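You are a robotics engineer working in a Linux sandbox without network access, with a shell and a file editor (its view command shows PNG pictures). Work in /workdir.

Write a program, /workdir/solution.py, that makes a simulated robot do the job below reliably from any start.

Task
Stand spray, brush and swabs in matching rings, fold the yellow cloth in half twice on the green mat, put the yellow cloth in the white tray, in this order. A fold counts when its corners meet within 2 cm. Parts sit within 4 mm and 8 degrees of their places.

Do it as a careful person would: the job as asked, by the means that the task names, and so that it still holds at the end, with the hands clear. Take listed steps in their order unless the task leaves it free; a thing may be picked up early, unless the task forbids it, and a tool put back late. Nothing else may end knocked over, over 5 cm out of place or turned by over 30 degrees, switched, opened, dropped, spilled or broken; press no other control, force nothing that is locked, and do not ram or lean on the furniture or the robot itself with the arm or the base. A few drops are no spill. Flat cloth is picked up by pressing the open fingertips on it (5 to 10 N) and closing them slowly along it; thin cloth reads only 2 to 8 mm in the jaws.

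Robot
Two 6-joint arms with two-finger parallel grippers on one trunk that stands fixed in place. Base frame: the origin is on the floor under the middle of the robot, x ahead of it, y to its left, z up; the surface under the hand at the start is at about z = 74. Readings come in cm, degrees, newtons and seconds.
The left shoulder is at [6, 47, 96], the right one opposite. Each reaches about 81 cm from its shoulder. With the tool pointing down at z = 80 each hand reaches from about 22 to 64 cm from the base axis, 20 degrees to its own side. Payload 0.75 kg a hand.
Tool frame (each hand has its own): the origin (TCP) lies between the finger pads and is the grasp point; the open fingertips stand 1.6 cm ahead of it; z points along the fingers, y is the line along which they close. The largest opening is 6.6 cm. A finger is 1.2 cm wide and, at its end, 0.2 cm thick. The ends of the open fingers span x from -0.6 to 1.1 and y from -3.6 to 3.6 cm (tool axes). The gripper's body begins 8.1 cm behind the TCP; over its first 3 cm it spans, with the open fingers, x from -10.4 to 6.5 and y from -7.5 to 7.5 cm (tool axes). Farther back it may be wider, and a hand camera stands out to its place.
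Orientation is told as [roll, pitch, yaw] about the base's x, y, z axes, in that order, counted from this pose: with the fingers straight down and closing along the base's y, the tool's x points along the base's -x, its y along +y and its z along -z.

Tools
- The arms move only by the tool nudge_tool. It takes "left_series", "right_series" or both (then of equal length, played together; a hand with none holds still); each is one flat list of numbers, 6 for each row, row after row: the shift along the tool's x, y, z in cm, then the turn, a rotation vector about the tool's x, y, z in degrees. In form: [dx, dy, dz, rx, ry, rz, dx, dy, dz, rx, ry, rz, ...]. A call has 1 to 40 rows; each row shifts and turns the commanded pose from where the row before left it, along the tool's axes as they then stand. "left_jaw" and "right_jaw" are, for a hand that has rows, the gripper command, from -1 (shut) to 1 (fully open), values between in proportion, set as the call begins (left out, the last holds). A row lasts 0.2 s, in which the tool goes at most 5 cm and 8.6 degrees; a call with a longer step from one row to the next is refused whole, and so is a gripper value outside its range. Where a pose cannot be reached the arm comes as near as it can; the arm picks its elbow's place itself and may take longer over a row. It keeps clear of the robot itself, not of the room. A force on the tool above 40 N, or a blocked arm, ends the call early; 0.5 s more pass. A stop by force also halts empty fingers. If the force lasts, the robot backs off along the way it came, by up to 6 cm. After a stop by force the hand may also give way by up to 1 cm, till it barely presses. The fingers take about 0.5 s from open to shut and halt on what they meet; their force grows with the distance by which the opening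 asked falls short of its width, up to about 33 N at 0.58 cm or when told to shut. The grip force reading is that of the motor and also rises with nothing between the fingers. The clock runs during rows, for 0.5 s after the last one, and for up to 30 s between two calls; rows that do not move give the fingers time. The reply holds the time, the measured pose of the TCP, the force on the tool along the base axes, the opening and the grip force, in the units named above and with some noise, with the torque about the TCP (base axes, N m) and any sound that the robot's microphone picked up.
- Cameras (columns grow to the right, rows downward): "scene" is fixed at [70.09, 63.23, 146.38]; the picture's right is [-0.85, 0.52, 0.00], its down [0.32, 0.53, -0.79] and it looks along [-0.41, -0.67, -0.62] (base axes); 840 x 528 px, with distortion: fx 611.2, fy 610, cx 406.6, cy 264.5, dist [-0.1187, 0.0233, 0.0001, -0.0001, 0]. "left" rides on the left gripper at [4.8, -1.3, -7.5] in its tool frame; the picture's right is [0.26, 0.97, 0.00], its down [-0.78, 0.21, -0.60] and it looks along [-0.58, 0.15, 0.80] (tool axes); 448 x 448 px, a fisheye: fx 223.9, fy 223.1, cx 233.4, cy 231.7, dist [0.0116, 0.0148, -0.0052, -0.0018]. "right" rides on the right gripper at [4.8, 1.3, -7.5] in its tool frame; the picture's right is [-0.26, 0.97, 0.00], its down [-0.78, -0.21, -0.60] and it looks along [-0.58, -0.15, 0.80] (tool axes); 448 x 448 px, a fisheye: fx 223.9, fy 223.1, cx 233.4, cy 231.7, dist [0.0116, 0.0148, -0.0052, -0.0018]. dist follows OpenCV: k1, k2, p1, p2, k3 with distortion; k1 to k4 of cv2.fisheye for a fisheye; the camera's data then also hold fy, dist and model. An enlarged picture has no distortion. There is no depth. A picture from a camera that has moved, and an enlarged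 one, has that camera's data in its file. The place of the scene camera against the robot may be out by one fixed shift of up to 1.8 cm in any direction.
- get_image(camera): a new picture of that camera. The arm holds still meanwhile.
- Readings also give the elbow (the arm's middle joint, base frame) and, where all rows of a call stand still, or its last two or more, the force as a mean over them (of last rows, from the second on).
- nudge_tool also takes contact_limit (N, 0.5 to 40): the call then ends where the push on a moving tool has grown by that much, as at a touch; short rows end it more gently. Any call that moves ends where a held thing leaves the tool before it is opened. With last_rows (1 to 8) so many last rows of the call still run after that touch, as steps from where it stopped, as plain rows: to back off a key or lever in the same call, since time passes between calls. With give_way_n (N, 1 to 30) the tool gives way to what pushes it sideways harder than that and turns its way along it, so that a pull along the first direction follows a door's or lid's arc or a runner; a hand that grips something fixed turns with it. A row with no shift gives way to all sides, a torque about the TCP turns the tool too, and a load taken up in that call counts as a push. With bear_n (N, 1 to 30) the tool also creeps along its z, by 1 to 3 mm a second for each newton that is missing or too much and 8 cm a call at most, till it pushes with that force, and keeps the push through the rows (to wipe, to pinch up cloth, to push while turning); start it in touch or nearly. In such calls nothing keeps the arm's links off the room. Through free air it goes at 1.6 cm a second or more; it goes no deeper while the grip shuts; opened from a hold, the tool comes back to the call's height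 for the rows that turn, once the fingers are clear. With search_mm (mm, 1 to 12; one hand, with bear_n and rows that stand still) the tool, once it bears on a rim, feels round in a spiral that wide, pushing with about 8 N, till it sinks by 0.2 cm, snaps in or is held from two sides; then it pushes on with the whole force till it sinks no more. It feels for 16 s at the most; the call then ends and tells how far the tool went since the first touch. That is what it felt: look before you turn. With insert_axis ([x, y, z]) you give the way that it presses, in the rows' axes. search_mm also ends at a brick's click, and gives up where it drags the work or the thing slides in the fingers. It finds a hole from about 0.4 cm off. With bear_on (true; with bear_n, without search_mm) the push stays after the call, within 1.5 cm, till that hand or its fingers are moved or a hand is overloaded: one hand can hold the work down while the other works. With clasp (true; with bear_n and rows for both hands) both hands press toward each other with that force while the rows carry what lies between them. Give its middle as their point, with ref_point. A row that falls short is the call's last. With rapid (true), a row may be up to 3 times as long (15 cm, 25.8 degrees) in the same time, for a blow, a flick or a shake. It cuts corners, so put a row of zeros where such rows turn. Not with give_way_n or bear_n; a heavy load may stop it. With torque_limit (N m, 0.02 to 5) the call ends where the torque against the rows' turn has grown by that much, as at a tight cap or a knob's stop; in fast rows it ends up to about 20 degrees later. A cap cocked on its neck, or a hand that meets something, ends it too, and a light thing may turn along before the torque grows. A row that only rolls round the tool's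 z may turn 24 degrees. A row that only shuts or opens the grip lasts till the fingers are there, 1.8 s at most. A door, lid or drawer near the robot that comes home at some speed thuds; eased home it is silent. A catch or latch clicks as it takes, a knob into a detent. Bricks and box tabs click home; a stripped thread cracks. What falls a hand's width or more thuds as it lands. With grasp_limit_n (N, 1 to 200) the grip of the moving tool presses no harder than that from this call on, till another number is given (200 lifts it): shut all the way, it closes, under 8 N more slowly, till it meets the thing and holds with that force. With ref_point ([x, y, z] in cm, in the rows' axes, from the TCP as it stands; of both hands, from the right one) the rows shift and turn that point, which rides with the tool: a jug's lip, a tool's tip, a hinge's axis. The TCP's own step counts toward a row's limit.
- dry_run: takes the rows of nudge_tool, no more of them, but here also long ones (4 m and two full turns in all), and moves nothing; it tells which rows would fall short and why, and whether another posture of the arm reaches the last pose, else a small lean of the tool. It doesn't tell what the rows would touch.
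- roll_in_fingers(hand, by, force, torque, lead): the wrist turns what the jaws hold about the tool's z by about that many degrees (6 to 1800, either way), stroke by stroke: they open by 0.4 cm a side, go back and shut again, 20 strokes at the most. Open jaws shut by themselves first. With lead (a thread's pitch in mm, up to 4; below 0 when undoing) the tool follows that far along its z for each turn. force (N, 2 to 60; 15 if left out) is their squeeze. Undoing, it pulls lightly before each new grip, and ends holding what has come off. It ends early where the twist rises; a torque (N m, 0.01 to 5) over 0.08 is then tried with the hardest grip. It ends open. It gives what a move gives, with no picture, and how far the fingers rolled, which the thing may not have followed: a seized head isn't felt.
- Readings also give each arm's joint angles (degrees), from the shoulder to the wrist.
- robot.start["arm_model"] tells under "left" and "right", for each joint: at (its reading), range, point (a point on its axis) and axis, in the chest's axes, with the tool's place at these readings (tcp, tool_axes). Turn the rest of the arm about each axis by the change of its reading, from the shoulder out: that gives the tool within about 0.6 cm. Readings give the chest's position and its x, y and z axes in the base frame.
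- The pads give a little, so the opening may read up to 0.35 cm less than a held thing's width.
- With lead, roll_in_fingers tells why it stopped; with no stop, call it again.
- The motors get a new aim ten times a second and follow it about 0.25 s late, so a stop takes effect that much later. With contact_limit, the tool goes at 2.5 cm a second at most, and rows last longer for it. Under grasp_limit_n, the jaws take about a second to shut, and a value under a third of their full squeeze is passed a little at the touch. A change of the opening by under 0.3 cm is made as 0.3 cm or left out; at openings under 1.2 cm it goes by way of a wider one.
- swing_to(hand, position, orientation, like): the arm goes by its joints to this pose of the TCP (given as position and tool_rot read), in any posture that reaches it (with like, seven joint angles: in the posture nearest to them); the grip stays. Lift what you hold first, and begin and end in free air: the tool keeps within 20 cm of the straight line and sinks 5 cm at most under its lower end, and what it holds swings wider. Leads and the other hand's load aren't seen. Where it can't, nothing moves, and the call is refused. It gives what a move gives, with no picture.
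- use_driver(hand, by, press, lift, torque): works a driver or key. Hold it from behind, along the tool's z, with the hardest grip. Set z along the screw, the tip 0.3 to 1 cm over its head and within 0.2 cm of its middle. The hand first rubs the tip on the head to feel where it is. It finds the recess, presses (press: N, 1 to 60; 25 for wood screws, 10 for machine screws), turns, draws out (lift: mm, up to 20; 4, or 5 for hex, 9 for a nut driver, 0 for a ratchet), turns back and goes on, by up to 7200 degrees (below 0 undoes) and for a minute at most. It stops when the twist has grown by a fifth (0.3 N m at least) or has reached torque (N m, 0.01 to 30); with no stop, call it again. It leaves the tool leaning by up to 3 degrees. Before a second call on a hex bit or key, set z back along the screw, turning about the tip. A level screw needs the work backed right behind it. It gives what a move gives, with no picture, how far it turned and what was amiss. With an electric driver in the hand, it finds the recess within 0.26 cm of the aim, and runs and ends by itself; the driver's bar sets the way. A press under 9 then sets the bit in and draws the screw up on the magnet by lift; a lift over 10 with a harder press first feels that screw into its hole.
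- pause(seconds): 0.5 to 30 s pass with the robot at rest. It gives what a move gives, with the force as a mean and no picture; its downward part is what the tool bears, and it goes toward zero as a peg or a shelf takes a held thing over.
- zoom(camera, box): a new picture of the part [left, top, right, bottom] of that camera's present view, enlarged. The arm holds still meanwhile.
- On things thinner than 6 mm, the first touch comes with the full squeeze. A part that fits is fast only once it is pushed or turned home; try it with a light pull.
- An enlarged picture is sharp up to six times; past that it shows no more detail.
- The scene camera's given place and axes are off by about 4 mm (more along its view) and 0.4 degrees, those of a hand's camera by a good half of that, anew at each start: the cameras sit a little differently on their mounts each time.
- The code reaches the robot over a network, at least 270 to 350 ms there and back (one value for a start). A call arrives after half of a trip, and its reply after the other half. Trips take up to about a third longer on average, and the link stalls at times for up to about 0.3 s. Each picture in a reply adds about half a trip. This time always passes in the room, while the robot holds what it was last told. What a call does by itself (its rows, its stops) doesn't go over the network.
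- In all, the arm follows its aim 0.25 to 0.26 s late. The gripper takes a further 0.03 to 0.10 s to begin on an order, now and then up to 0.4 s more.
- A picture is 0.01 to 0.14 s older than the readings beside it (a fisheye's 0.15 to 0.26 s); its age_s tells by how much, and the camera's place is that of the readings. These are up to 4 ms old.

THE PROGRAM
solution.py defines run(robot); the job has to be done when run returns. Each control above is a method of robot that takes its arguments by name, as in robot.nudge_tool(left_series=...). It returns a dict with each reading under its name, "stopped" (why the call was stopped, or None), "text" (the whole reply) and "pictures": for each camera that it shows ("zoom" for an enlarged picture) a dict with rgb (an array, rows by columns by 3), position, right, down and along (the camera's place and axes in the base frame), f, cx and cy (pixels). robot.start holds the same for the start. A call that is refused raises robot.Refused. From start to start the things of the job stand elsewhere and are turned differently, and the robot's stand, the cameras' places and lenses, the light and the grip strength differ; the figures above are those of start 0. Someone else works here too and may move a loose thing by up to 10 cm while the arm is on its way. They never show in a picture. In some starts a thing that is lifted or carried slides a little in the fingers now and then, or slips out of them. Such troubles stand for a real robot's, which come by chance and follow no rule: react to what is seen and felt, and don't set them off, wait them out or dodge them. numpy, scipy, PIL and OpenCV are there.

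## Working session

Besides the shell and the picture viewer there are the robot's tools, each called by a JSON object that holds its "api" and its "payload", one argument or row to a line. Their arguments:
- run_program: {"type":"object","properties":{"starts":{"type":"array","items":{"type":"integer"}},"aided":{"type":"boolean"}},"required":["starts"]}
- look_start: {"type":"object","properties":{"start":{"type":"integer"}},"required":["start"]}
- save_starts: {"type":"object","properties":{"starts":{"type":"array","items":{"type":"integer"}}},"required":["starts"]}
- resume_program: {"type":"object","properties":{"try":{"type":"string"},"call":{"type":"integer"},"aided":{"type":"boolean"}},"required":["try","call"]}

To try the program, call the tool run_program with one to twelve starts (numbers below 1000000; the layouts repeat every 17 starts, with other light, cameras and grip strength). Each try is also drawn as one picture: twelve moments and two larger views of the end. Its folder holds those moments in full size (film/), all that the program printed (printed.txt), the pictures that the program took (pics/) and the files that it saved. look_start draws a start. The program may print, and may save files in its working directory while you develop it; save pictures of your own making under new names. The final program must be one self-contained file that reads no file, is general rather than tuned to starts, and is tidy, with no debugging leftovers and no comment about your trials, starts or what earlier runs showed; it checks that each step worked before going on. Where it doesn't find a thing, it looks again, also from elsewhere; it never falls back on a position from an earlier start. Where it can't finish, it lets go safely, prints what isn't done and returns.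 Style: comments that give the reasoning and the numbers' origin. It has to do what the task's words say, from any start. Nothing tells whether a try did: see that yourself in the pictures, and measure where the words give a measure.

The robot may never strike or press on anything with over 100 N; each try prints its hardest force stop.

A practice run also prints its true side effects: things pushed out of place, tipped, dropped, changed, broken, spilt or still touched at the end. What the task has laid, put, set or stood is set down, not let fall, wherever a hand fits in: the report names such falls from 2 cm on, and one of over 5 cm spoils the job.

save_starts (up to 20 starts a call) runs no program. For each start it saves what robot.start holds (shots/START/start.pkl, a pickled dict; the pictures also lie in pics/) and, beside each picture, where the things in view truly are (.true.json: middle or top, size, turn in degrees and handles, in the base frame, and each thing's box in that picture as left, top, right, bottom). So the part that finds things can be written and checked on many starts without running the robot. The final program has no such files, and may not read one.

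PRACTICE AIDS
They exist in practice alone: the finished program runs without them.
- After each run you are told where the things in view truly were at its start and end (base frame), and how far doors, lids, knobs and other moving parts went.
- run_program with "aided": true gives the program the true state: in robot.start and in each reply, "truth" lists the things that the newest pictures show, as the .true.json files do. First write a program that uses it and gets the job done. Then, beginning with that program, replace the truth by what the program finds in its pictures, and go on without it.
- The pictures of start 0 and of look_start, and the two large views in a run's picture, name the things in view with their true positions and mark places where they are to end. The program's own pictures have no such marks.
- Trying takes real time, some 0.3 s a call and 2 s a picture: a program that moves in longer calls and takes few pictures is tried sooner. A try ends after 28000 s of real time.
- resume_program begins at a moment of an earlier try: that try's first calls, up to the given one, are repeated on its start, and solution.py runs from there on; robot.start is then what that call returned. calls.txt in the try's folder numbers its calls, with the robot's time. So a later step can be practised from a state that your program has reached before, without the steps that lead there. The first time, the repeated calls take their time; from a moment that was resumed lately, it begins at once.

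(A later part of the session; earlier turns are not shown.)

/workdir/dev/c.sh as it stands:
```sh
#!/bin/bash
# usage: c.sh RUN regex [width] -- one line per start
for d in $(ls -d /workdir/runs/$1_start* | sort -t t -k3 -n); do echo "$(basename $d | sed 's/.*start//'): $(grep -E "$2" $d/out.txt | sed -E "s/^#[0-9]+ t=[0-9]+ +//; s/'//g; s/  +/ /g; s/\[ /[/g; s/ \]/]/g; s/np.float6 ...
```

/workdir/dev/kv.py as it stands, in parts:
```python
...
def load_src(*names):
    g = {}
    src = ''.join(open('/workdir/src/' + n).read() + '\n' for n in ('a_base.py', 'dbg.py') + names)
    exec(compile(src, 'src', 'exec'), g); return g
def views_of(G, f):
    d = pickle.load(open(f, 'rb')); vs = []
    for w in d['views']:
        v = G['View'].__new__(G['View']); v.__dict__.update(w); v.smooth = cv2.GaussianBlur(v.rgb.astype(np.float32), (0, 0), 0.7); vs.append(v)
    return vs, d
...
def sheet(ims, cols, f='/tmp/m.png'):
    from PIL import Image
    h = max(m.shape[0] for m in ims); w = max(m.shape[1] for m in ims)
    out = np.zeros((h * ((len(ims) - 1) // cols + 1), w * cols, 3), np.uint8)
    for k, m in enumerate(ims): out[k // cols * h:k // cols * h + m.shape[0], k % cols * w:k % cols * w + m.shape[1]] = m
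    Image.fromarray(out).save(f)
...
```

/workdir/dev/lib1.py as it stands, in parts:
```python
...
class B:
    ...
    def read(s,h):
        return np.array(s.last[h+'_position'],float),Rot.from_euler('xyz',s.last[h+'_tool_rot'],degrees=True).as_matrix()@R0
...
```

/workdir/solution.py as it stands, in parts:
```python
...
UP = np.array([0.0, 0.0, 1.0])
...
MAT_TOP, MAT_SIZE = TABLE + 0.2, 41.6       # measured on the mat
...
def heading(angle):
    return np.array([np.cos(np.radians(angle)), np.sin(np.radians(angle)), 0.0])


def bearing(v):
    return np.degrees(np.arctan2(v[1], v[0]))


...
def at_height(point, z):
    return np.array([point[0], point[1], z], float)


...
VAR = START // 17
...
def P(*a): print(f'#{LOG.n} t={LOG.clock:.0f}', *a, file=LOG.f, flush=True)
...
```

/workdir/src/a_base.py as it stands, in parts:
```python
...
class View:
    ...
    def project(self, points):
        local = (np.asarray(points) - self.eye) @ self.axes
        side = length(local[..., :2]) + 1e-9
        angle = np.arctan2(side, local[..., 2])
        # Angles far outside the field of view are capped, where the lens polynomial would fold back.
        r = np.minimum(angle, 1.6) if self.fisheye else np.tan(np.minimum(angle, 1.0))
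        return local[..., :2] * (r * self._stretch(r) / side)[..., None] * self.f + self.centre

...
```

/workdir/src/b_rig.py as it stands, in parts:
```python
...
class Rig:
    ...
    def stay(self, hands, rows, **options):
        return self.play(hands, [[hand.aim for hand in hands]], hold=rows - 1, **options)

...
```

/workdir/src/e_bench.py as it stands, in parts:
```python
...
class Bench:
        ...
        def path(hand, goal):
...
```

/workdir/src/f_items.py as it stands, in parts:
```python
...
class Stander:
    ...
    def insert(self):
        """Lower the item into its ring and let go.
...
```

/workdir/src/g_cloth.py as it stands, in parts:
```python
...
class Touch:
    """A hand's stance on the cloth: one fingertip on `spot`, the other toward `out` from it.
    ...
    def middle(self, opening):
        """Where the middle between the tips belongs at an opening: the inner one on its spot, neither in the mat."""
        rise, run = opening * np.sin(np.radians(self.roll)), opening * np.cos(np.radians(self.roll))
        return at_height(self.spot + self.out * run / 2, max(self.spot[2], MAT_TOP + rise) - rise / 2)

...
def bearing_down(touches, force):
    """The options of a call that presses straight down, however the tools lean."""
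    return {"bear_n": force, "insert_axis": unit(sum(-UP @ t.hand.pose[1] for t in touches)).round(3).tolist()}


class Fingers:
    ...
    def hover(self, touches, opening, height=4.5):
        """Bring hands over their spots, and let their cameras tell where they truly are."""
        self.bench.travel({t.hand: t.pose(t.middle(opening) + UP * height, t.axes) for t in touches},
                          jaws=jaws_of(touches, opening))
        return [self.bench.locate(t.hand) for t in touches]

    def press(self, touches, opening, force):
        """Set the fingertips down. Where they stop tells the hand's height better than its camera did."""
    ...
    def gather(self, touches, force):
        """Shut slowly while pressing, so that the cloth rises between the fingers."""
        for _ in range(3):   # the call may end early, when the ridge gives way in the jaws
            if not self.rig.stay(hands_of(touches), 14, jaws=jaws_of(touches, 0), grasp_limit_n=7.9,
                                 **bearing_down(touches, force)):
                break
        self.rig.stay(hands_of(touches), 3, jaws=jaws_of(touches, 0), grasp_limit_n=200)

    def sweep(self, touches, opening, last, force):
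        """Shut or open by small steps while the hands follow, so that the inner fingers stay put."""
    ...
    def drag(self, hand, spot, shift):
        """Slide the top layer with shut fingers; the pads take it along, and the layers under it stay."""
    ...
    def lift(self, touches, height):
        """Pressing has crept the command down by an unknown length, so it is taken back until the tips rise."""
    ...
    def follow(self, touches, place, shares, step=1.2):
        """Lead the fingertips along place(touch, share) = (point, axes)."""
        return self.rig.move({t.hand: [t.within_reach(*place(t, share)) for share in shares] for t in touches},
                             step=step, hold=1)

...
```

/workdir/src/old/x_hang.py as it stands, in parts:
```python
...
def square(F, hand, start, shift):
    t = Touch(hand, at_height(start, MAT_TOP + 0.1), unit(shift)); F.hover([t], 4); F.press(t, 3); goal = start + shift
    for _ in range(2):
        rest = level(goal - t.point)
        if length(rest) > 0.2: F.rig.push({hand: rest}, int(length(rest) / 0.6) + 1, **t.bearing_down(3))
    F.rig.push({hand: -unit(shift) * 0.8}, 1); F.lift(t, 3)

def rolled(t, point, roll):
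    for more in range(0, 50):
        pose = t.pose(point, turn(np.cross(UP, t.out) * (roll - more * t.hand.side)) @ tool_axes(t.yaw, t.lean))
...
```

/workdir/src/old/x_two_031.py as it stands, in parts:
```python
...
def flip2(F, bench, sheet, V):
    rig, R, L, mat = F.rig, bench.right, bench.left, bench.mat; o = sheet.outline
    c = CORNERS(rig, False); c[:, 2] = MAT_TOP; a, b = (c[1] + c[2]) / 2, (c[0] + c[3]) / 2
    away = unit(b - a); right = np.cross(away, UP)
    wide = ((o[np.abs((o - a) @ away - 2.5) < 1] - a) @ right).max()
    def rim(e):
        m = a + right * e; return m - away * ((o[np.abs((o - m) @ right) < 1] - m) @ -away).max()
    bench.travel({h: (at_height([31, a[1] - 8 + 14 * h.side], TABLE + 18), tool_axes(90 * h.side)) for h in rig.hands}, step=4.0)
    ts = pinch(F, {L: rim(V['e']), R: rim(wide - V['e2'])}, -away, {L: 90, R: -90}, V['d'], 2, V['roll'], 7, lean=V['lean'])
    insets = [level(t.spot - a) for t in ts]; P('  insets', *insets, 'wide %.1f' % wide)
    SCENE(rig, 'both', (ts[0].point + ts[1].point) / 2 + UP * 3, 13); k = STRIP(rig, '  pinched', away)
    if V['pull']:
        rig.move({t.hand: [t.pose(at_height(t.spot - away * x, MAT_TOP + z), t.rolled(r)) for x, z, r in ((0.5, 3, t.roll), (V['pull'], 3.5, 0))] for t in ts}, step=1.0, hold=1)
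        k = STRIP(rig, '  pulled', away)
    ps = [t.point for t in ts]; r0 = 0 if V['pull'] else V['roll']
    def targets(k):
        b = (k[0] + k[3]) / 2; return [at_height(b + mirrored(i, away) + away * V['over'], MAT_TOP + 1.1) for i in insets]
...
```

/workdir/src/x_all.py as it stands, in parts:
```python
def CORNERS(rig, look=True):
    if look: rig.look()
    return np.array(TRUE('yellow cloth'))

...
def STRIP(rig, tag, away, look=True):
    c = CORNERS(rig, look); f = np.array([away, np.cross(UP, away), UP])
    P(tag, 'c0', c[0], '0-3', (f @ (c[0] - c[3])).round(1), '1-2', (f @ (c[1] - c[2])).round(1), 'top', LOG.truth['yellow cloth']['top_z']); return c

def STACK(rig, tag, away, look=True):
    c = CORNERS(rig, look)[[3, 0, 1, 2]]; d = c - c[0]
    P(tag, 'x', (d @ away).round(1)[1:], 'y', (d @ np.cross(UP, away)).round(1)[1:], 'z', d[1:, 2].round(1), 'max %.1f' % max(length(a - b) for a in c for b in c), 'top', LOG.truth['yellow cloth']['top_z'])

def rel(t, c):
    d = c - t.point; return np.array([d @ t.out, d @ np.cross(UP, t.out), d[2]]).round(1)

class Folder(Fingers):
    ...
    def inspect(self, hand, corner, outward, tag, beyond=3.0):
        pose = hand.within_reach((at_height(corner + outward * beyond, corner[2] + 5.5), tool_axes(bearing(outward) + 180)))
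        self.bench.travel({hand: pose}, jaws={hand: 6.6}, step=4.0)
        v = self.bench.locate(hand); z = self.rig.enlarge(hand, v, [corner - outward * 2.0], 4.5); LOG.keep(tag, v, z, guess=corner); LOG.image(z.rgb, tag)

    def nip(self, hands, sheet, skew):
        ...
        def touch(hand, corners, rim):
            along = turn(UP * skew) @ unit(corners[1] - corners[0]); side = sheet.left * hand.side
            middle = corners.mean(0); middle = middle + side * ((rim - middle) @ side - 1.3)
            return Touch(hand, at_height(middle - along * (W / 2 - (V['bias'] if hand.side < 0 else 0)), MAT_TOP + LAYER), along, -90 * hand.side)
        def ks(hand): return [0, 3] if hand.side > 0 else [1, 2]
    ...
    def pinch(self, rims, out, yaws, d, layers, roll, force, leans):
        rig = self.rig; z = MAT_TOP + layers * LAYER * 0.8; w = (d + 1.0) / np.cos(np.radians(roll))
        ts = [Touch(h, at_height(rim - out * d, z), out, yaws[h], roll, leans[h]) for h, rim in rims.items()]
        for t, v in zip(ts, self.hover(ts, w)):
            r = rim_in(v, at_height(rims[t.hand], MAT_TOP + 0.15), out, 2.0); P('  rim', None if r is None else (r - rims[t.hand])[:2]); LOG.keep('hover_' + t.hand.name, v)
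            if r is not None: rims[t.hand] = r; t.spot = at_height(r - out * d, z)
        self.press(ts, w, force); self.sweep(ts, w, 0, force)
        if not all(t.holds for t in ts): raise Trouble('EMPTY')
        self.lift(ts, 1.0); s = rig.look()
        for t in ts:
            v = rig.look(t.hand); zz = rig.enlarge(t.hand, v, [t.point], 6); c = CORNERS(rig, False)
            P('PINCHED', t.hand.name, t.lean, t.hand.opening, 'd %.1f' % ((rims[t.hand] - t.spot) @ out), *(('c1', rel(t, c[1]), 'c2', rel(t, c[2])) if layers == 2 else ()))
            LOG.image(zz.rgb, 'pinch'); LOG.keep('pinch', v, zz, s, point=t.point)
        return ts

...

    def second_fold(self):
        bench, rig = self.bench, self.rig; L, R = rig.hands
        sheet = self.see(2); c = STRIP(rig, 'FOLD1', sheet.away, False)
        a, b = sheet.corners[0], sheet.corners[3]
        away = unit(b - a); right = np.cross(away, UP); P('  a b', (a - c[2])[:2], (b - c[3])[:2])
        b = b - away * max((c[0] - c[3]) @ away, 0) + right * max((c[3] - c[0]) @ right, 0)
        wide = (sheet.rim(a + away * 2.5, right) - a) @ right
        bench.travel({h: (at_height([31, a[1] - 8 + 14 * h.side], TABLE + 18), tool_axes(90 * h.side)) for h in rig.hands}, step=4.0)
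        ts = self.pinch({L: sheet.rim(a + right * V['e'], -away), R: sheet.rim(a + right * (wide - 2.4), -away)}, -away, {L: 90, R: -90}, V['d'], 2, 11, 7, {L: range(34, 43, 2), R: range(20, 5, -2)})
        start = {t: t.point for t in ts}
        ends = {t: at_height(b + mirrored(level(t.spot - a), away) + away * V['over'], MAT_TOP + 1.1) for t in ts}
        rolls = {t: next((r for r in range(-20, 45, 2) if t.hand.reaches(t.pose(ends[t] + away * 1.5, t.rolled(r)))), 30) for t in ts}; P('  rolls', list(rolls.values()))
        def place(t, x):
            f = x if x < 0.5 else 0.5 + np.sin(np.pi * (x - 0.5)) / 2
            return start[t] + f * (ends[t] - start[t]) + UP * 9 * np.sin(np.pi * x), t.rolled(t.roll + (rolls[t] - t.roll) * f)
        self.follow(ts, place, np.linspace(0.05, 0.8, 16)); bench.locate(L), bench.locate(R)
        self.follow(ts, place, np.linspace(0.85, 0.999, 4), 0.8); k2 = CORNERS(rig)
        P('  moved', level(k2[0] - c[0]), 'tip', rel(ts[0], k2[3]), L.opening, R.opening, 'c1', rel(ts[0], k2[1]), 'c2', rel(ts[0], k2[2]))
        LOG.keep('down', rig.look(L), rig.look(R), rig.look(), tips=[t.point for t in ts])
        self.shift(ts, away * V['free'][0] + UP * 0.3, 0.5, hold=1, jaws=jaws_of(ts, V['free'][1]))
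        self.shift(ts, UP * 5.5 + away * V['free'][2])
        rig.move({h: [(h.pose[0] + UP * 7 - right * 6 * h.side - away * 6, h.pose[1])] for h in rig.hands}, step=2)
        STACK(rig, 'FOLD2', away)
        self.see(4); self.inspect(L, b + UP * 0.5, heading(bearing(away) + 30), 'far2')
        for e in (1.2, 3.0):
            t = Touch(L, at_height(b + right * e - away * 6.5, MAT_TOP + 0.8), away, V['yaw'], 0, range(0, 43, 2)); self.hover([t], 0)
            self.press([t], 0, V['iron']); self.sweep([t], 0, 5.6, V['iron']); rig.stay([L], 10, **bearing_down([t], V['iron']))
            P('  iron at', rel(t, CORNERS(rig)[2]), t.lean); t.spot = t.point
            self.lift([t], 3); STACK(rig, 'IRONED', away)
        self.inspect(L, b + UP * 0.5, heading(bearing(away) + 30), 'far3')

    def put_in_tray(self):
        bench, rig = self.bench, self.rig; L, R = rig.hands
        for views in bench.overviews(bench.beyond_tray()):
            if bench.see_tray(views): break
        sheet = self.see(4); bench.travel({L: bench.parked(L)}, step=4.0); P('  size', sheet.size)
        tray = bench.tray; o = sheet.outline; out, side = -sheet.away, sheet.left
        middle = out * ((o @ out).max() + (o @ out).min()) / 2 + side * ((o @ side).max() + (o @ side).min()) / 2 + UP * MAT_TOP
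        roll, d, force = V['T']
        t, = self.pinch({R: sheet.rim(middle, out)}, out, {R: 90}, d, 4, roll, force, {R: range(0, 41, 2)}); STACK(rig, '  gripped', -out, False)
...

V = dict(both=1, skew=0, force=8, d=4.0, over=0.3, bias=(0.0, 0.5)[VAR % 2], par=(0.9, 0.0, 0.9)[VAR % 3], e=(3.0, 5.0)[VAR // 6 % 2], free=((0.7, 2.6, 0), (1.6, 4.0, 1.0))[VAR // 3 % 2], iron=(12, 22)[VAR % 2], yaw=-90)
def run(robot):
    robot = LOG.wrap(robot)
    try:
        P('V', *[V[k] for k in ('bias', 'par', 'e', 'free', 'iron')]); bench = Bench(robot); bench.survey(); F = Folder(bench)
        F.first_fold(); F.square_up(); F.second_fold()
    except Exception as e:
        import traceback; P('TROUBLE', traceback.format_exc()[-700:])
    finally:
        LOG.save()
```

```bash
cd /workdir; dev/c.sh 035 ' V |ASYM|EMPTY|LAID1|DRAG1|drag ' 110 "s/c0 \[[^]]*\] //; s/ top .*//; s/ span.*//; s/NIP . [0-9-]+ [.0-9]+ ASYM//; s/ seen .*//; s/ [-.0-9]+\] 1-2/]/; s/DRAG1 0-3//"
```

```text
0: V .0 .9 3.0 (0.7, 2.6, 0) 12| .23| .81|LAID1 0-3 [.4 .5] [.2 -1.7 .2]|drag 1 [.7 1.71]| [.4 .5] [.7 -.4 .2]|drag 0 [.5 -.49]| [1.5 -.3] [1.4 -.2 .2]|drag 1 [-.5 .21]| [1 .1] [.9 -.1 .2]|
20: V .5 .0 3.0 (0.7, 2.6, 0) 22| -.27| -.06|LAID1 0-3 [1.2 .3] [1.2 .1 .2]|drag 1 [-1.2 -.1]| [0 2] [-.2 -.2 .1]|drag 0 [0 -2]| [.5 .6] [.6 .3 .1]|drag 1 [-.6 -.3]| [.1 1.5] [.1 -.1 .2]|
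38: V .0 .9 3.0 (0.7, 2.6, 0) 12| .38| -.04|LAID1 0-3 [1.2 .3] [1.1 .2 .1]|
56: V .5 .9 3.0 (1.6, 4.0, 1.0) 22| .11| .00|LAID1 0-3 [1.1 .9] [1 .1 .1]|drag 0 [-.2 -.9]| [1.5 0] [1.5 .7 0]|drag 1 [-.6 -.7]| [1.1 .6] [1 .1 .1]|
74: V .0 .0 3.0 (1.6, 4.0, 1.0) 12| -.47| .91|LAID1 0-3 [-.1 .8] [-.3 -2.5 .2]|drag 1 [.3 2.5]| [.4 .7] [.3 -.1 .2]|drag 0 [-.4 -.7]| [.5 .2] [.5 -.1 .2]|
92: V .5 .9 3.0 (1.6, 4.0, 1.0) 22| -.27| -.32|LAID1 0-3 [1.4 .5] [1.3 .4 .2]|drag 1 [-.4 -.4]| [1 1] [.9 0 .2]|drag 0 [-.1 -1]| [1.5 .3] [1.6 .7 0]|drag 1 [-.7 -.7]| [.4 1.5] [.5 -.1 .2]|
110: V .0 .9 5.0 (0.7, 2.6, 0) 12| -.26| .06|LAID1 0-3 [1 .3] [.9 .1 .1]|
128: V .5 .0 5.0 (0.7, 2.6, 0) 22| .18| -.02|LAID1 0-3 [1.2 .5] [1.2 .2 .1]|drag 1 [-1.2 -.2]| [-.2 2.4] [-.2 0 .1]|drag 0 [.2 -2.4]| [.5 .8] [.7 .5 .1]|drag 1 [-.7 -.5]| [-.3 2.1] [-.2 -.1 .1]|
146: V .0 .9 5.0 (0.7, 2.6, 0) 12| .87| -.23|LAID1 0-3 [2.7 -3.1] [2.6 1.1 .1]|drag 1 [-1.7 -1.09]| [.9 -.9] [.8 -.2 .2]|drag 0 [-0 .91]| [1.1 -.5] [1.3 .3 .2]|
164: V .5 .9 5.0 (1.6, 4.0, 1.0) 22| .26| -.33|LAID1 0-3 [1.1 .2] [1 .2 .1]|
182: V .0 .0 5.0 (1.6, 4.0, 1.0) 12| 1.44| -.16|LAID1 0-3 [2.1 -2] [2 .2 .2]|drag 1 [-2 -.2]| [-.2 1.4] [-.1 -.2 .1]|drag 0 [.2 -1.4]| [.5 .3] [.6 .2 .1]|
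200: V .5 .9 5.0 (1.6, 4.0, 1.0) 22| .20| -.16|LAID1 0-3 [1.1 .4] [1 .2 .1]|
```

```bash
cd /workdir; dev/c.sh 035 'PINCHED left|moved \[|FOLD2|IRONED|iron at' 130 "s/ top .*//; s/PINCHED L -[0-9]+//; s/ max.*//; s/(moved.*\]) tip(.*) c1.*/\1 tip\2/"
```

```text
0:  .51 d 4.1 c1 [.3 -2.1 2.3] c2 [.8 -2.4 -.4]|moved [0 0 0] tip [-4.2 -3 -1.1] .51 .29|FOLD2 x [1 2.1 1] y [.1 -.4 -.3] z [.1 .3 1.7]|iron at [6.7 1.1 1.1] 8|IRONED x [1.3 3 2] y [-.1 -.8 1.2] z [.1 0 1.5]|iron at [7.6 3.8 .8] 14|IRONED x [1.3 2.6 2] y [-.1 -.2 1.7] z [0 0 1.8]|
20:  .34 d 4.0 c1 [1.2 -2.7 .7] c2 [1 -2.6 -.2]|moved [-.3 .4 0] tip [-3.2 -3.7 -1.3] .34 .3|FOLD2 x [-.2 2.9 .6] y [1.9 -1.7 -1.4] z [.1 1 2.1]|iron at [5.2 .4 .8] 12|IRONED x [-1.1 .7 -1.3] y [2.3 -.6 -.4] z [.1 1.4 2]|iron at [4.2 2.7 .2] 20|IRONED x [-1.7 -.7 -2.8] y [2.8 -.1 .3] z [0 1.3 1.5]|
38:  .25 d 4.2 c1 [1.2 -2.4 3.1] c2 [1.5 -2.4 -.1]|moved [-.5 .3 0] tip [-4.2 -3.3 -1.1] .25 .31|FOLD2 x [.7 .9 -.9] y [.7 -1.2 -1.1] z [.2 .5 2.1]|iron at [4.8 .3 .6] 12|IRONED x [.7 .5 -1.3] y [.7 -1.3 -.7] z [.2 .6 1.9]|iron at [4.9 1.9 .8] 16|IRONED x [.7 .4 -1.4] y [.7 -1.3 -.6] z [.2 .7 1.5]|
56:  .67 d 4.2 c1 [1 -2.3 1.3] c2 [2.2 -2.3 .3]|moved [0 .3 0] tip [-4 -3.2 -1.1] .67 .74|FOLD2 x [1.1 .3 -.7] y [.9 -.6 -.3] z [.2 1.7 2]|iron at [4 1.1 .9] 14|IRONED x [.2 -1.2 -2.1] y [1.5 .1 .7] z [.2 1.7 1.6]|iron at [3.3 2.9 .3] 22|IRONED x [-1.1 -2.9 -3.5] y [1.9 .4 .9] z [.2 1.5 1.3]|
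74:  .86 d 4.2 c1 [2.1 -2 .6] c2 [3.5 -1.8 -1.7]|moved [-.1 .3 0] tip [-4.1 -2.8 -1] .2 .33|FOLD2 x [.3 1.9 -12.3] y [.5 -1 -6.2] z [.2 .9 .8]|iron at [-8.6 -5.6 .2] 28|IRONED x [-.7 .1 -13.7] y [.9 -.3 -6.4] z [.2 1.1 1]|iron at [-7.4 -4.8 2.3] 0|IRONED x [-.7 0 -14.2] y [.9 -.2 -6.9] z [.2 1.1 1.2]|
92:  .77 d 4.0 c1 [.8 -2.6 .3] c2 [.7 -2.5 .1]|moved [-.2 .3 0] tip [-3.8 -3.3 -1] .2 .24|FOLD2 x [.3 .4 -6.1] y [1.8 -.3 -1] z [.1 1.7 .4]|iron at [-.9 .7 -.2] 10|IRONED x [-2.7 -1.3 -7.8] y [3.2 .8 -.6] z [-.1 1.4 .3]|iron at [-3.7 2.4 -.5] 18|IRONED x [-3.7 -3.2 -9.8] y [3.7 1.8 -.5] z [-.1 1.4 .3]|
110:  .3 d 4.1 c1 [1.4 -4.5 3.2] c2 [2.7 -2.6 -1.1]|moved [-.5 .3 0] tip [-3.9 -5.5 -1.1] .3 .85|FOLD2 x [.6 1.5 -3.3] y [.5 -.6 -2.1] z [.2 .4 3.8]|iron at [6.6 -.8 -.3] 14|IRONED x [.5 .3 -.7] y [.5 -.5 -1] z [.2 .4 .5]|iron at [5.1 2.8 .1] 22|IRONED x [.5 -1.5 -2.4] y [.5 -.3 -1.2] z [.2 .4 .7]|
128:  .55 d 3.7 c1 [1.9 -4.3 .5] c2 [2 -4 -.2]|moved [0 0 0] tip [-4.2 -5.2 -1.1] .55 .84|FOLD2 x [-.2 2.1 .6] y [1.9 -1.2 -.8] z [.3 .6 1.7]|iron at [5.9 .6 .6] 8|IRONED x [-1.3 .5 -.9] y [2.5 -.3 -.1] z [.2 .9 1.6]|iron at [4.9 2.4 -.3] 14|IRONED x [-1.6 -1.4 -2.5] y [2.4 -.2 -.2] z [.3 .6 .5]|
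146:  .2 d 4.4 c1 [1.4 -4.6 .3] c2 [2.2 -4.3 -.7]|moved [0 0 0] tip [-4.2 -6.3 -1.5] .2 .17|FOLD2 x [1.1 0 -7.9] y [-.6 -1.2 -2.5] z [.2 .3 2.5]|iron at [1.1 .3 .2] 2|IRONED x [2 1.4 -4.3] y [-1.2 -1.5 -1.1] z [0 .2 1.1]|iron at [2.8 2.6 1.4] 8|IRONED x [2 2 -1.5] y [-1.2 -1.4 -.8] z [-.1 .2 2.7]|
164:  .27 d 4.2 c1 [.4 -4.6 3] c2 [1.2 -3.9 .1]|moved [0 0 0] tip [-4.3 -5.5 -1.3] .26 .75|FOLD2 x [1.1 .6 -1.1] y [.2 -1.2 -1.5] z [.2 .9 2]|iron at [4.7 .5 .5] 14|IRONED x [1.3 .7 -1.9] y [0 -1.4 -.4] z [.1 .8 1.9]|iron at [3.7 3.1 -.2] 22|IRONED x [-2 -3.1 -4.4] y [1.9 .6 .9] z [.1 .6 .9]|
182:  .55 d 3.9 c1 [2 -3.9 .8] c2 [2 -3.7 -.2]|moved [0 0 0] tip [-4.6 -4.8 -1.1] .55 .34|FOLD2 x [.5 1.8 .4] y [.4 -.7 -.9] z [.2 .8 2]|iron at [5.2 -.4 1.7] 6|IRONED x [.4 .5 -1.4] y [.3 -.4 0] z [.3 1 1.9]|iron at [5 2.5 .4] 12|IRONED x [-1.1 -1.1 -2.5] y [.7 0 .1] z [.2 .8 1.3]|
200:  .59 d 4.3 c1 [2.6 -4.3 .8] c2 [2.9 -3.7 -.1]|moved [0 0 0] tip [-4.4 -5.5 -1] .58 .19|FOLD2 x [1.1 1.5 1] y [.4 -.3 -.6] z [.2 .7 1.1]|iron at [5.7 .8 .1] 10|IRONED x [1.4 1.1 .5] y [0 -.1 -.2] z [.1 .7 1]|iron at [5 3.2 .4] 16|IRONED x [1.4 -.2 -.3] y [0 .4 -.1] z [.1 .6 1.1]|
```

```bash
cd /workdir; dev/c.sh 023 ' V |PINCH|FOLD2' 120 "s/mode.*H: //; s/ c \[.* 3-0/ 3-0/; s/, carry.*//" | cut -c1-330; dev/c.sh 035 'swept' 120 | cut -d'|' -f2- | cut -c1-200 | head -4;  dev/c.sh 030 ' V |PINCHED left|moved' 150 "s/e: 3.0, e2: 2.4, H: 9, //; s/, pre.*//" | cut -c1-330
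```

```text
0: V {6, roll: 45, d: 2.4|PINCHED L 0 14 .19 [.28 -.05 0] [-.23 -.1 0]|FOLD2 3-0 [1.9 2.1 -.1] 2-1 [-8.3 -20.3 -1.8] 0-1 [-3.6 -.1 -1.1] max 23.3|PINCHED R 0 0 .21 [0 -.14 0] [-.05 -.01 0]|
18: V {10, roll: 45, d: 2.4|PINCHED L 0 28 .12 [.17 -.77 0] [-.02 -.02 0]|PINCHED L 1 22 .19 [.19 -.51 0] [-.2 -.17 0]|FOLD2 3-0 [1.6 .3 -.2] 2-1 [-5.9 -17.6 -.6] 0-1 [-1.9 .2 -.2] max 18.9|PINCHED R 0 0 .31 [.35 -.03 0] [.15 -.62 0]|
37: V {6, roll: 45, d: 3.2|PINCHED L 0 22 .32 [.33 -.74 0] [-.17 -.16 0]|FOLD2 3-0 [1 .2 -.2] 2-1 [-9 -7.2 -.5] 0-1 [-7.2 10.6 -.3] max 18.2|PINCHED R 0 4 .38 [.16 -.18 0] [.45 -1.16 0]|
57: V {10, roll: 45, d: 3.2|PINCHED L 0 16 .82 [.33 -.33 0] [-.3 -.21 0]|FOLD2 3-0 [1.4 1.7 -.2] 2-1 [3.9 .6 -15.8] 0-1 [-4 5.2 -17.2] max 18.9|PINCHED R 0 46 .0 [1.01 -3.92 0] [-.01 -2.34 0]|PINCHED R 1 46 .0 [1.01 -6.42 0] [.07 -1.49 0]|PINCHED R 2 46 .0 [2.09 -9.11 0] [-.08 -1.29 0]|
75: V {6, roll: 0, d: 2.4|PINCHED L 0 18 .73 [.15 -.46 0] [-.27 -.31 0]|FOLD2 3-0 [1.3 1.2 -.2] 2-1 [-2.9 -2.2 -.2] 0-1 [-3.4 -2.3 -.3] max 4.1|PINCHED R 0 46 .0 [-.13 -.74 0] [-.16 -2.31 0]|PINCHED R 1 46 .05 [-.35 -.71 0] [-.07 -2.11 0]|PINCHED R 2 46 .05 [.18 -.12 0] [-.29 -2.27 0]|
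93: V {10, roll: 0, d: 2.4|PINCHED L 0 24 .17 [.3 -.19 0] [-.15 -.15 0]|FOLD2 3-0 [1.2 .2 -.2] 2-1 [-8.9 -11.3 -.3] 0-1 [-6 7 -.1] max 18.9|PINCHED R 0 8 .25 [.09 .05 0] [.14 -.67 0]|
111: V {6, roll: 0, d: 3.2|PINCHED L 0 12 .2 [.28 -.71 0] [-.02 -.11 0]|FOLD2 3-0 [2.1 2.6 0] 2-1 [-8.9 -21.4 -3] 0-1 [-4.9 -1.1 -2.6] max 23.7|PINCHED R 0 0 .21 [.18 -.1 0] [.28 -.24 0]|
129: V {10, roll: 0, d: 3.2|PINCHED L 0 22 .81 [.29 -.38 0] [-.12 -.2 0]|FOLD2 3-0 [.8 0 -.2] 2-1 [-.5 .7 -.4] 0-1 [-2.3 7.4 -2.6] max 8.2|PINCHED R 0 46 .0 [.16 -.61 0] [-.14 -2.26 0]|PINCHED R 1 46 .0 [.25 -.17 0] [-.11 -2.43 0]|PINCHED R 2 46 .0 [.06 .04 0] [-.06 -2.32 0]|
147: V {6, roll: 45, d: 2.4|PINCHED L 0 26 .26 [.14 .15 0] [-.13 -.06 0]|FOLD2 3-0 [.7 -.1 -.2] 2-1 [-3.4 .5 1.6] 0-1 [-7.1 -.2 .2] max 7.1|PINCHED R 0 46 .0 [.41 .13 0] [-.19 -2.39 0]|PINCHED R 1 46 .0 [-.12 -.14 0] [-.11 -2.08 0]|PINCHED R 2 46 .0 [-.16 .3 0] [-.27 -1.98 0]|
165: V {10, roll: 45, d: 2.4|PINCHED L 0 16 .19 [.3 .02 0] [-.03 -.06 0]|FOLD2 3-0 [1.9 2.8 -.1] 2-1 [-12.9 -20.4 -2.7] 0-1 [-6.2 -1.3 -2.6] max 24.3|PINCHED R 0 0 .23 [-.02 -.01 0] [.02 -.07 0]|
183: V {6, roll: 45, d: 3.2|PINCHED L 0 20 .22 [.09 -.25 0] [-.02 -.78 0]|FOLD2 3-0 [1.6 .6 -.1] 2-1 [1.2 -2.1 .1] 0-1 [-1.3 -.3 -.3] max 3.1|PINCHED R 0 24 .34 [.44 .08 0] [.51 -1.36 0]|
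201: V {10, roll: 45, d: 3.2|PINCHED L 0 16 .86 [.19 -.33 0] [-.12 -.25 0]|FOLD2 3-0 [1.2 .8 -.2] 2-1 [-7.7 -.3 -19.5] 0-1 [-3 -.7 -19.4] max 21.0|PINCHED R 0 42 .0 [.17 -.28 0] [.15 -2.52 0]|PINCHED R 1 46 .04 [.12 -.37 0] [.22 -2.54 0]|PINCHED R 2 44 .0 [-.05 .24 0] [.08 -2.38 0]|
swept (-.0, -.1, -.1, .1, .1, -.2, -.6) [5.59]|swept (-.2, -.2, -.1, .1, -.2, -.6, -.9) [5.55]|
swept (0.0, .0, -.1, -.2, -.3, -.6, -.8) [5.51]|swept (-.0, -.0, -.1, -.2, -.4, -.6, -.9) [5.47]|
swept (-.1, -.1, -.2, -.2, -.2, -.4, -.6) [5.61]|swept (-.1, -.1, -.1, -.2, -.3, -.6, -.7) [5.49]|
swept (0.0, -.1, -.1, -.2, -.4, -.6, -.7) [5.47]|swept (0.0, -.0, -.0, -.1, -.2, -.4, -.6) [5.5]|
1: V {d: 4.2, roll: 10.5|PINCHED L 0 -10 .3 .3 aim -.2 [.4, .3, .0, .0, .2, .5] c1 [1.4 -3.4 2.3] c2 [2.7 -2 -.2]|moved [-1 .6 0] miss [-.4 -.98 .29] [-.2 .64 .12] .3 .29|TRIAL B pinch [-.1 -.1 -1.3 -1.3] end [0 -1.3 -1] moved -3.9|TRIAL E pinch [-1.2 -1.5 -1.9 -1.9] end [.1 -.3 -.2] moved -4.1|
25: V {d: 4.2, roll: 14|PINCHED L 0 -10 .27 .25 aim -.1 [.3, .2, .1, .2, .0, .5, -.0] c1 [1.6 -3.5 2.1] c2 [2.6 -1.6 .8]|moved [0 .1 0] miss [.01 -.58 .49] [-.44 .2 -.15] .27 .34|TRIAL C pinch [-3.1 -4.4 -4.6 -5.5] end [-1 -1.1 -2.1] moved -3.1|TRIAL F pinch [-2.1 -2.4 -2.4 -2.6] end [-.3 -.2 -.5] moved -4.8|TRIAL I pinch [-2.2 
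47: V {d: 4.2, roll: s|PINCHED L 0 -10 .17 .17 aim -.2 [.3, .3, .2, -.0, -.5, -.7] c1 [.2 -3 3.1] c2 [5.5 -2.4 -2.5]|moved [-.4 .1 0] miss [-.21 -.43 2.12] [.12 1.25 3.06] .17 .28|TRIAL D pinch [0 0 -.4 1] end [-.3 -1.8 -.1] moved -3.1|TRIAL G pinch [-7.8 -8.3 -9.4 -7.8] end [-.3 -.7 4.2] moved -7.8|TRIAL J pinch [0 0 0 .4] end 
65: V {d: 4.2, roll: 10.5|PINCHED L 0 -10 .16 .16 aim -.1 [.2, .1, .2, .0, .1, -.4] c1 [.4 -1.2 1.8] c2 [.3 -.6 2]|moved [0 0 0] miss [-.45 -1.01 .48] [-.4 .76 .57] .16 .35|TRIAL E pinch [-1.7 -1.7 -2.8 -2.9] end [-.2 -1.6 -1.2] moved -4.3|
84: V {d: 4.2, roll: 14|PINCHED L 0 -32 .28 .28 aim -.6 [.4, .2, .1, -.0, .1, -.0, -.2] c1 [1.7 -3.8 2.7] c2 [3.1 -1.4 -.3]|moved [0 0 0] miss [-.15 -.46 .48] [-.17 .63 .8] .28 .16|TRIAL F pinch [0 -.4 -.6 -.8] end [-1.9 -2.1 -2.3] moved -2.4|TRIAL I pinch [-.9 -1.4 -1.7 -1.9] end [-.4 -.4 -.7] moved -5.4|TRIAL C pinch [0 0 -.6 
85: V {d: 4.2, roll: s|PINCHED L 0 -10 .19 .19 aim .0 [.3, .5, .2, .2, -.2, .1] c1 [1.2 -1.9 2.2] c2 [2 -1.2 -1.3]|moved [-.5 .6 0] miss [-.12 -.64 1.97] [-.07 .83 2.04] .19 .74|TRIAL G pinch [-6.1 -6.4 -7.5 -8.4] end [-.2 -1.3 1.6] moved -6.1|TRIAL J pinch [0 -.1 0 .2] end [0 .1 7.6] moved -5.5|TRIAL D pinch [0 0 0 .1] end [-0 
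104: V {d: 3.6, roll: 10.5|PINCHED L 0 -10 .37 .15 aim .0 [.3, .2, .1, .3, .2, .2] c1 [.9 -1.7 2.3] c2 [2.6 -2.3 -.8]|moved [-.4 .1 0] miss [-.52 -.9 .16] [-.17 .74 .57] .15 .3|TRIAL H pinch [0 0 -0 -.1] end [-.1 -0 -.1] moved .0|TRIAL B pinch [0 -.5 -1.1 -.8] end [-.8 -1.2 -.2] moved -4.8|TRIAL E pinch [-.6 -1.1 -1.1 -.8] end [
122: V {d: 3.6, roll: 14|PINCHED L 0 -42 .26 .26 aim -.1 [.2, .1, .2, -.3, -.0, -.3] c1 [1.1 -3.5 3] c2 [.6 -2 .2]|moved [-1.2 .9 0] miss [-.27 -.94 .43] [-.64 .55 .3] .26 .26|TRIAL I pinch [-2.5 -2.7 -2.9 -3.8] end [-.1 -.2 -1.2] moved -4.2|TRIAL C pinch [-4.9 -5.5 -5.6 -6.2] end [-.6 -.6 -1.2] moved -4.9|TRIAL F pinch [0 .1 .1
140: V {d: 3.6, roll: s|PINCHED L 0 -10 .23 .23 aim .0 [.3, .5, .4, .3, .2] c1 [.6 -1.2 3.6] c2 [.6 -1.3 3]|moved [-.3 .3 0] miss [-.28 -.88 2.21] [-.09 1.14 2.18] .23 .6|TRIAL J pinch [-5 -5.2 -6.3 -6.2] end [1 -.1 -0] moved -4.9|TRIAL D pinch [0 0 0 -.2] end [-.8 -.9 -1.1] moved -4.7|TRIAL G pinch [.1 .3 .3 .6] end [-.9 -1.1 -
158: V {d: 3.6, roll: 10.5|PINCHED L 0 -10 .42 .32 aim -.0 [.3, .3, .0, .1, -.1, -.3] c1 [1.8 -.8 .8] c2 [2 -1.8 -.4]|moved [-.3 .3 0] miss [-.17 -.67 .33] [-.36 .25 .31] .3 .18|TRIAL C pinch [0 -.1 -.1 -.5] end [-.6 -.4 -.9] moved -3.6|TRIAL F pinch [0 0 0 -0] end [-.5 -.3 -.5] moved -4.6|TRIAL I pinch [-.5 -.6 -.7 -1.5] end [.
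176: V {d: 3.6, roll: 14|
194: V {d: 3.6, roll: s|
```

```bash
cd /workdir; ls runs/030_start65; dev/c.sh 030 ' V |corner' 150 "s/e: 3.0, e2: 2.4, H: 9, //; s/, fwd.*//" | cut -c1-200; cat > dev/t13.py <<'E'
import sys; sys.path.insert(0,'/workdir/dev')
from kv import *
G = load_src()
ims=[]
for s in (65,84,85,140):
    vs,k = views_of(G, glob.glob(f'/workdir/runs/030_start{s}/keep_*hoverL.pkl')[0])
    ims.append(vs[0].rgb); 
    v=vs[2]; p=v.project(np.array([32,5,76.])).astype(int); ims.append(cv2.resize(v.rgb[max(p[1]-75,0):p[1]+75,p[0]-75:p[0]+75],(448,448),interpolation=cv2.INTER_CUBIC))
sheet([cv2.resize(m,(340,340)) for m in ims],4)
E
python3 dev/t13.py
```

```text
calls.txt
dbg_008_map.png
dbg_030_turned1.png
dbg_034_down1.png
dbg_041_map.png
dbg_043_FOLD1_left.png
dbg_059_pinch.png
dbg_078_pinch.png
dbg_080_both.png
dbg_088_down2.png
dbg_110_FOLD2_left.png
dbg_125_pinch.png
dbg_130_trial.png
film
film.png
keep_017_nip_left.pkl
keep_026_nip_right.pkl
keep_043_FOLD1_left.pkl
keep_059_pinch.pkl
keep_065_hoverL.pkl
keep_078_pinch.pkl
keep_085_near.pkl
keep_111_FOLD2.pkl
keep_125_pinch.pkl
log.pkl
out.txt
pics
printed.txt
solution.py
1: V {d: 4.2, roll: 10.5, pre: (0, 1.5)|corner [-.2 -1.8 1.1] [0 -1.8 .1]|
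25: V {d: 4.2, roll: 14, pre: (0, 1.5)|corner [.1 -.9 1] [.1 -1.2 .4]|
47: V {d: 4.2, roll: s, pre: (0, 1.5)|corner [-.4 -1.1 .8] [.1 -1.4 .1]|
65: V {d: 4.2, roll: 10.5, pre: (1.5, 3)|corner [0 -2.9 1.4] [.3 -3.1 .1]|
84: V {d: 4.2, roll: 14, pre: (1.5, 3)|corner [.5 -1.9 2.9] [-.1 -.8 .1]|
85: V {d: 4.2, roll: s, pre: (1.5, 3)|corner [.3 -1.3 2.4] [.1 -1.7 .1]|
104: V {d: 3.6, roll: 10.5, pre: (0, 1.5)|corner [-.5 -1.7 .3] [-.1 -1.5 .1]|
122: V {d: 3.6, roll: 14, pre: (0, 1.5)|corner [-.2 -.8 1.7] [0 -1.1 .1]|
140: V {d: 3.6, roll: s, pre: (0, 1.5)|corner [-.1 -1.3 .3] [0 -1.1 .1]|
158: V {d: 3.6, roll: 10.5, pre: (1.5, 3)|corner [0 -1.3 1.8] [0 -1.3 .1]|
176: V {d: 3.6, roll: 14, pre: (1.5, 3)|corner [.2 -1.9 .1] [.9 -2.8 .1]|corner [1 -3.2 .1] [1.5 -3.6 .1]|corner [3.5 -5 1.2] [5.5 -6.6 .6]|
194: V {d: 3.6, roll: s, pre: (1.5, 3)|corner [.2 -1.7 1.4] [.5 -1.2 1.9]|corner [0 -2.2 .3] [.1 -1.9 .1]|corner [0 -2.1 .3] [.1 -2 .1]|
```

View /tmp/m.png

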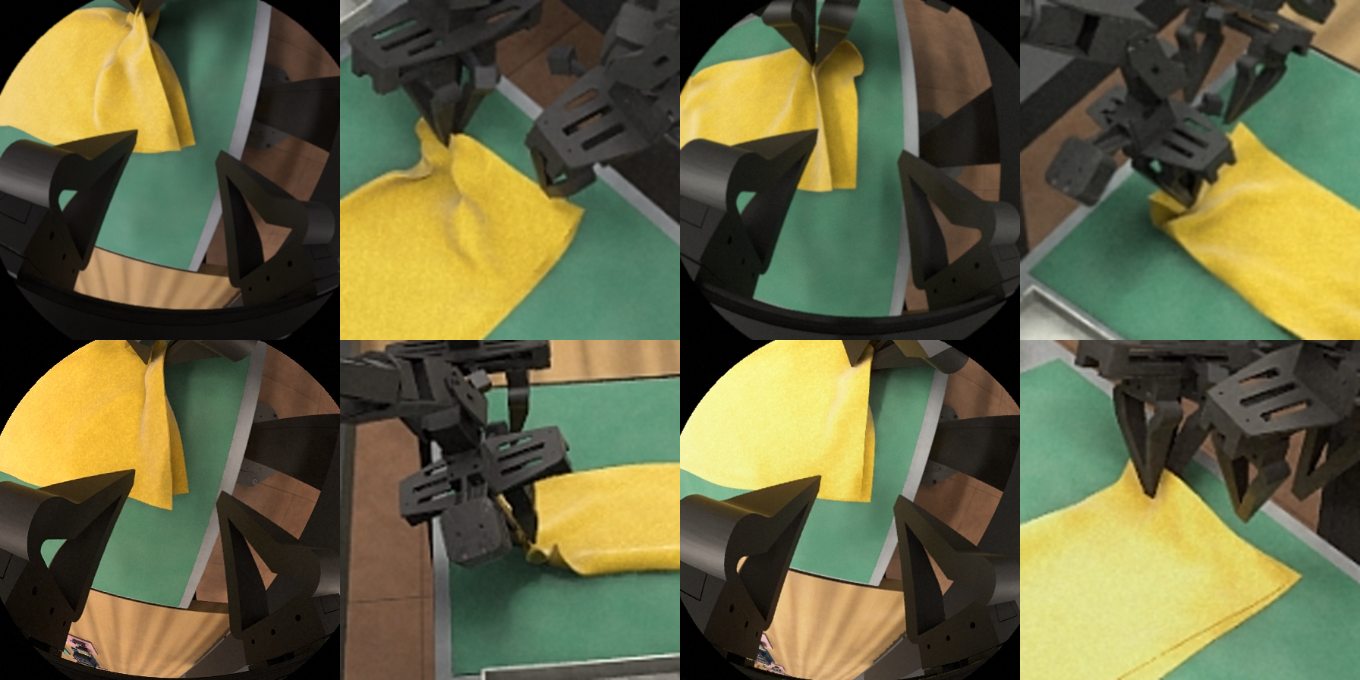

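```bash
cd /workdir/src; cp x_all.py old/x_all_035.py
python3 - <<'E'
s=open('x_all.py').read()
s=s.replace("(V['bias'] if hand.side < 0 else 0)","(0.5 if hand.side < 0 else 0.3)")
s=s.replace("w = (d + 1.0) / np.cos(np.radians(roll))","w = min((d + 1.0) / np.cos(np.radians(roll)), 6.6)")
a=s.index("        for _ in range(3):\n            want"); b=s.index('    def second_fold')
s=s[:a]+'''        for _ in range(2):
            es = [(c[3] - c[0]) @ left + 0.3, (c[2] - c[1]) @ left + 0.2]; k = int(abs(es[1]) > abs(es[0]))
            if abs(es[k]) < 0.8: break
            self.drag(L, at_height(c[k] + (away if k else -away) * 2.5 - left * 2.5, MAT_TOP + 0.4), left * es[k]); P('  drag', k, round(es[k], 1))
            c = STRIP(rig, 'DRAG1', away)

'''+s[b:]
s=s.replace("V['d'], 2, 11, 7,","V['d'], 2, V['roll'], 7,")
s=s.replace("+ away * V['over'], MAT_TOP + 1.1)","+ away * V['over'] - right * 0.8, MAT_TOP + 1.1)")
a=s.index("        for e in (1.2, 3.0):"); b=s.index('    def put_in_tray')
s=s[:a]+'''        t = Touch(L, at_height(b + right * 1.6 - away * 6.5, MAT_TOP + 0.8), away, -90, V['wipe'], range(0, 43, 2)); self.hover([t], 0)
        self.press([t], 0, 8); self.sweep([t], 0, 6.4, 8)
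        P('  wiped', rel(t, CORNERS(rig)[2]), t.lean); t.spot = t.point
        self.lift([t], 3); STACK(rig, 'WIPED', away)
        self.inspect(L, b + UP * 0.5, heading(bearing(away) + 30), 'far3')
        c = CORNERS(rig); z = c[2][2] - c[3][2] - 0.6
        t = Touch(L, at_height(c[2] + right * 0.9 + away * (0.3 * z - 0.9), MAT_TOP + 0.8), right, 0); self.hover([t], 0); m = t.middle(0)
        self.follow([t], lambda t, x: (m + away * x[0] + UP * x[1], t.axes), [(-2.5, z + 1), (-1.0, z * 0.6 + 0.3), (0, 0.3)], 0.5)
        rig.stay([L], V['hold'] * 5, **bearing_down([t], 12)); P('  iron at', rel(t, CORNERS(rig)[2]), t.lean); t.spot = t.point
        self.lift([t], 3); STACK(rig, 'IRONED', away)
        self.inspect(L, b + UP * 0.5, heading(bearing(away) + 30), 'far4')

'''+s[b:]
a=s.index('V = dict(both'); b=s.index('def run(')
s=s[:a]+'''V = dict(both=1, skew=0, force=8, d=(5.8, 5.2, 5.8, 2.9)[VAR % 4], roll=(7, 9, 11, 9)[VAR % 4], over=0.3, e=3.0, free=(1.6, 4.0, 1.0), wipe=(-3, -7)[VAR // 4 % 2], hold=(2, 7)[VAR // 2 % 2])
'''+s[b:].replace("('bias', 'par', 'e', 'free', 'iron')","('d', 'roll', 'wipe', 'hold')")
open('x_all.py','w').write(s)
E
./mk.sh b_rig.py c_mat.py d_solids.py e_bench.py f_items.py g_cloth.py x_all.py; python3 -m py_compile ../solution.py && echo ok
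```

```text
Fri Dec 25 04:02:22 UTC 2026
ok
```

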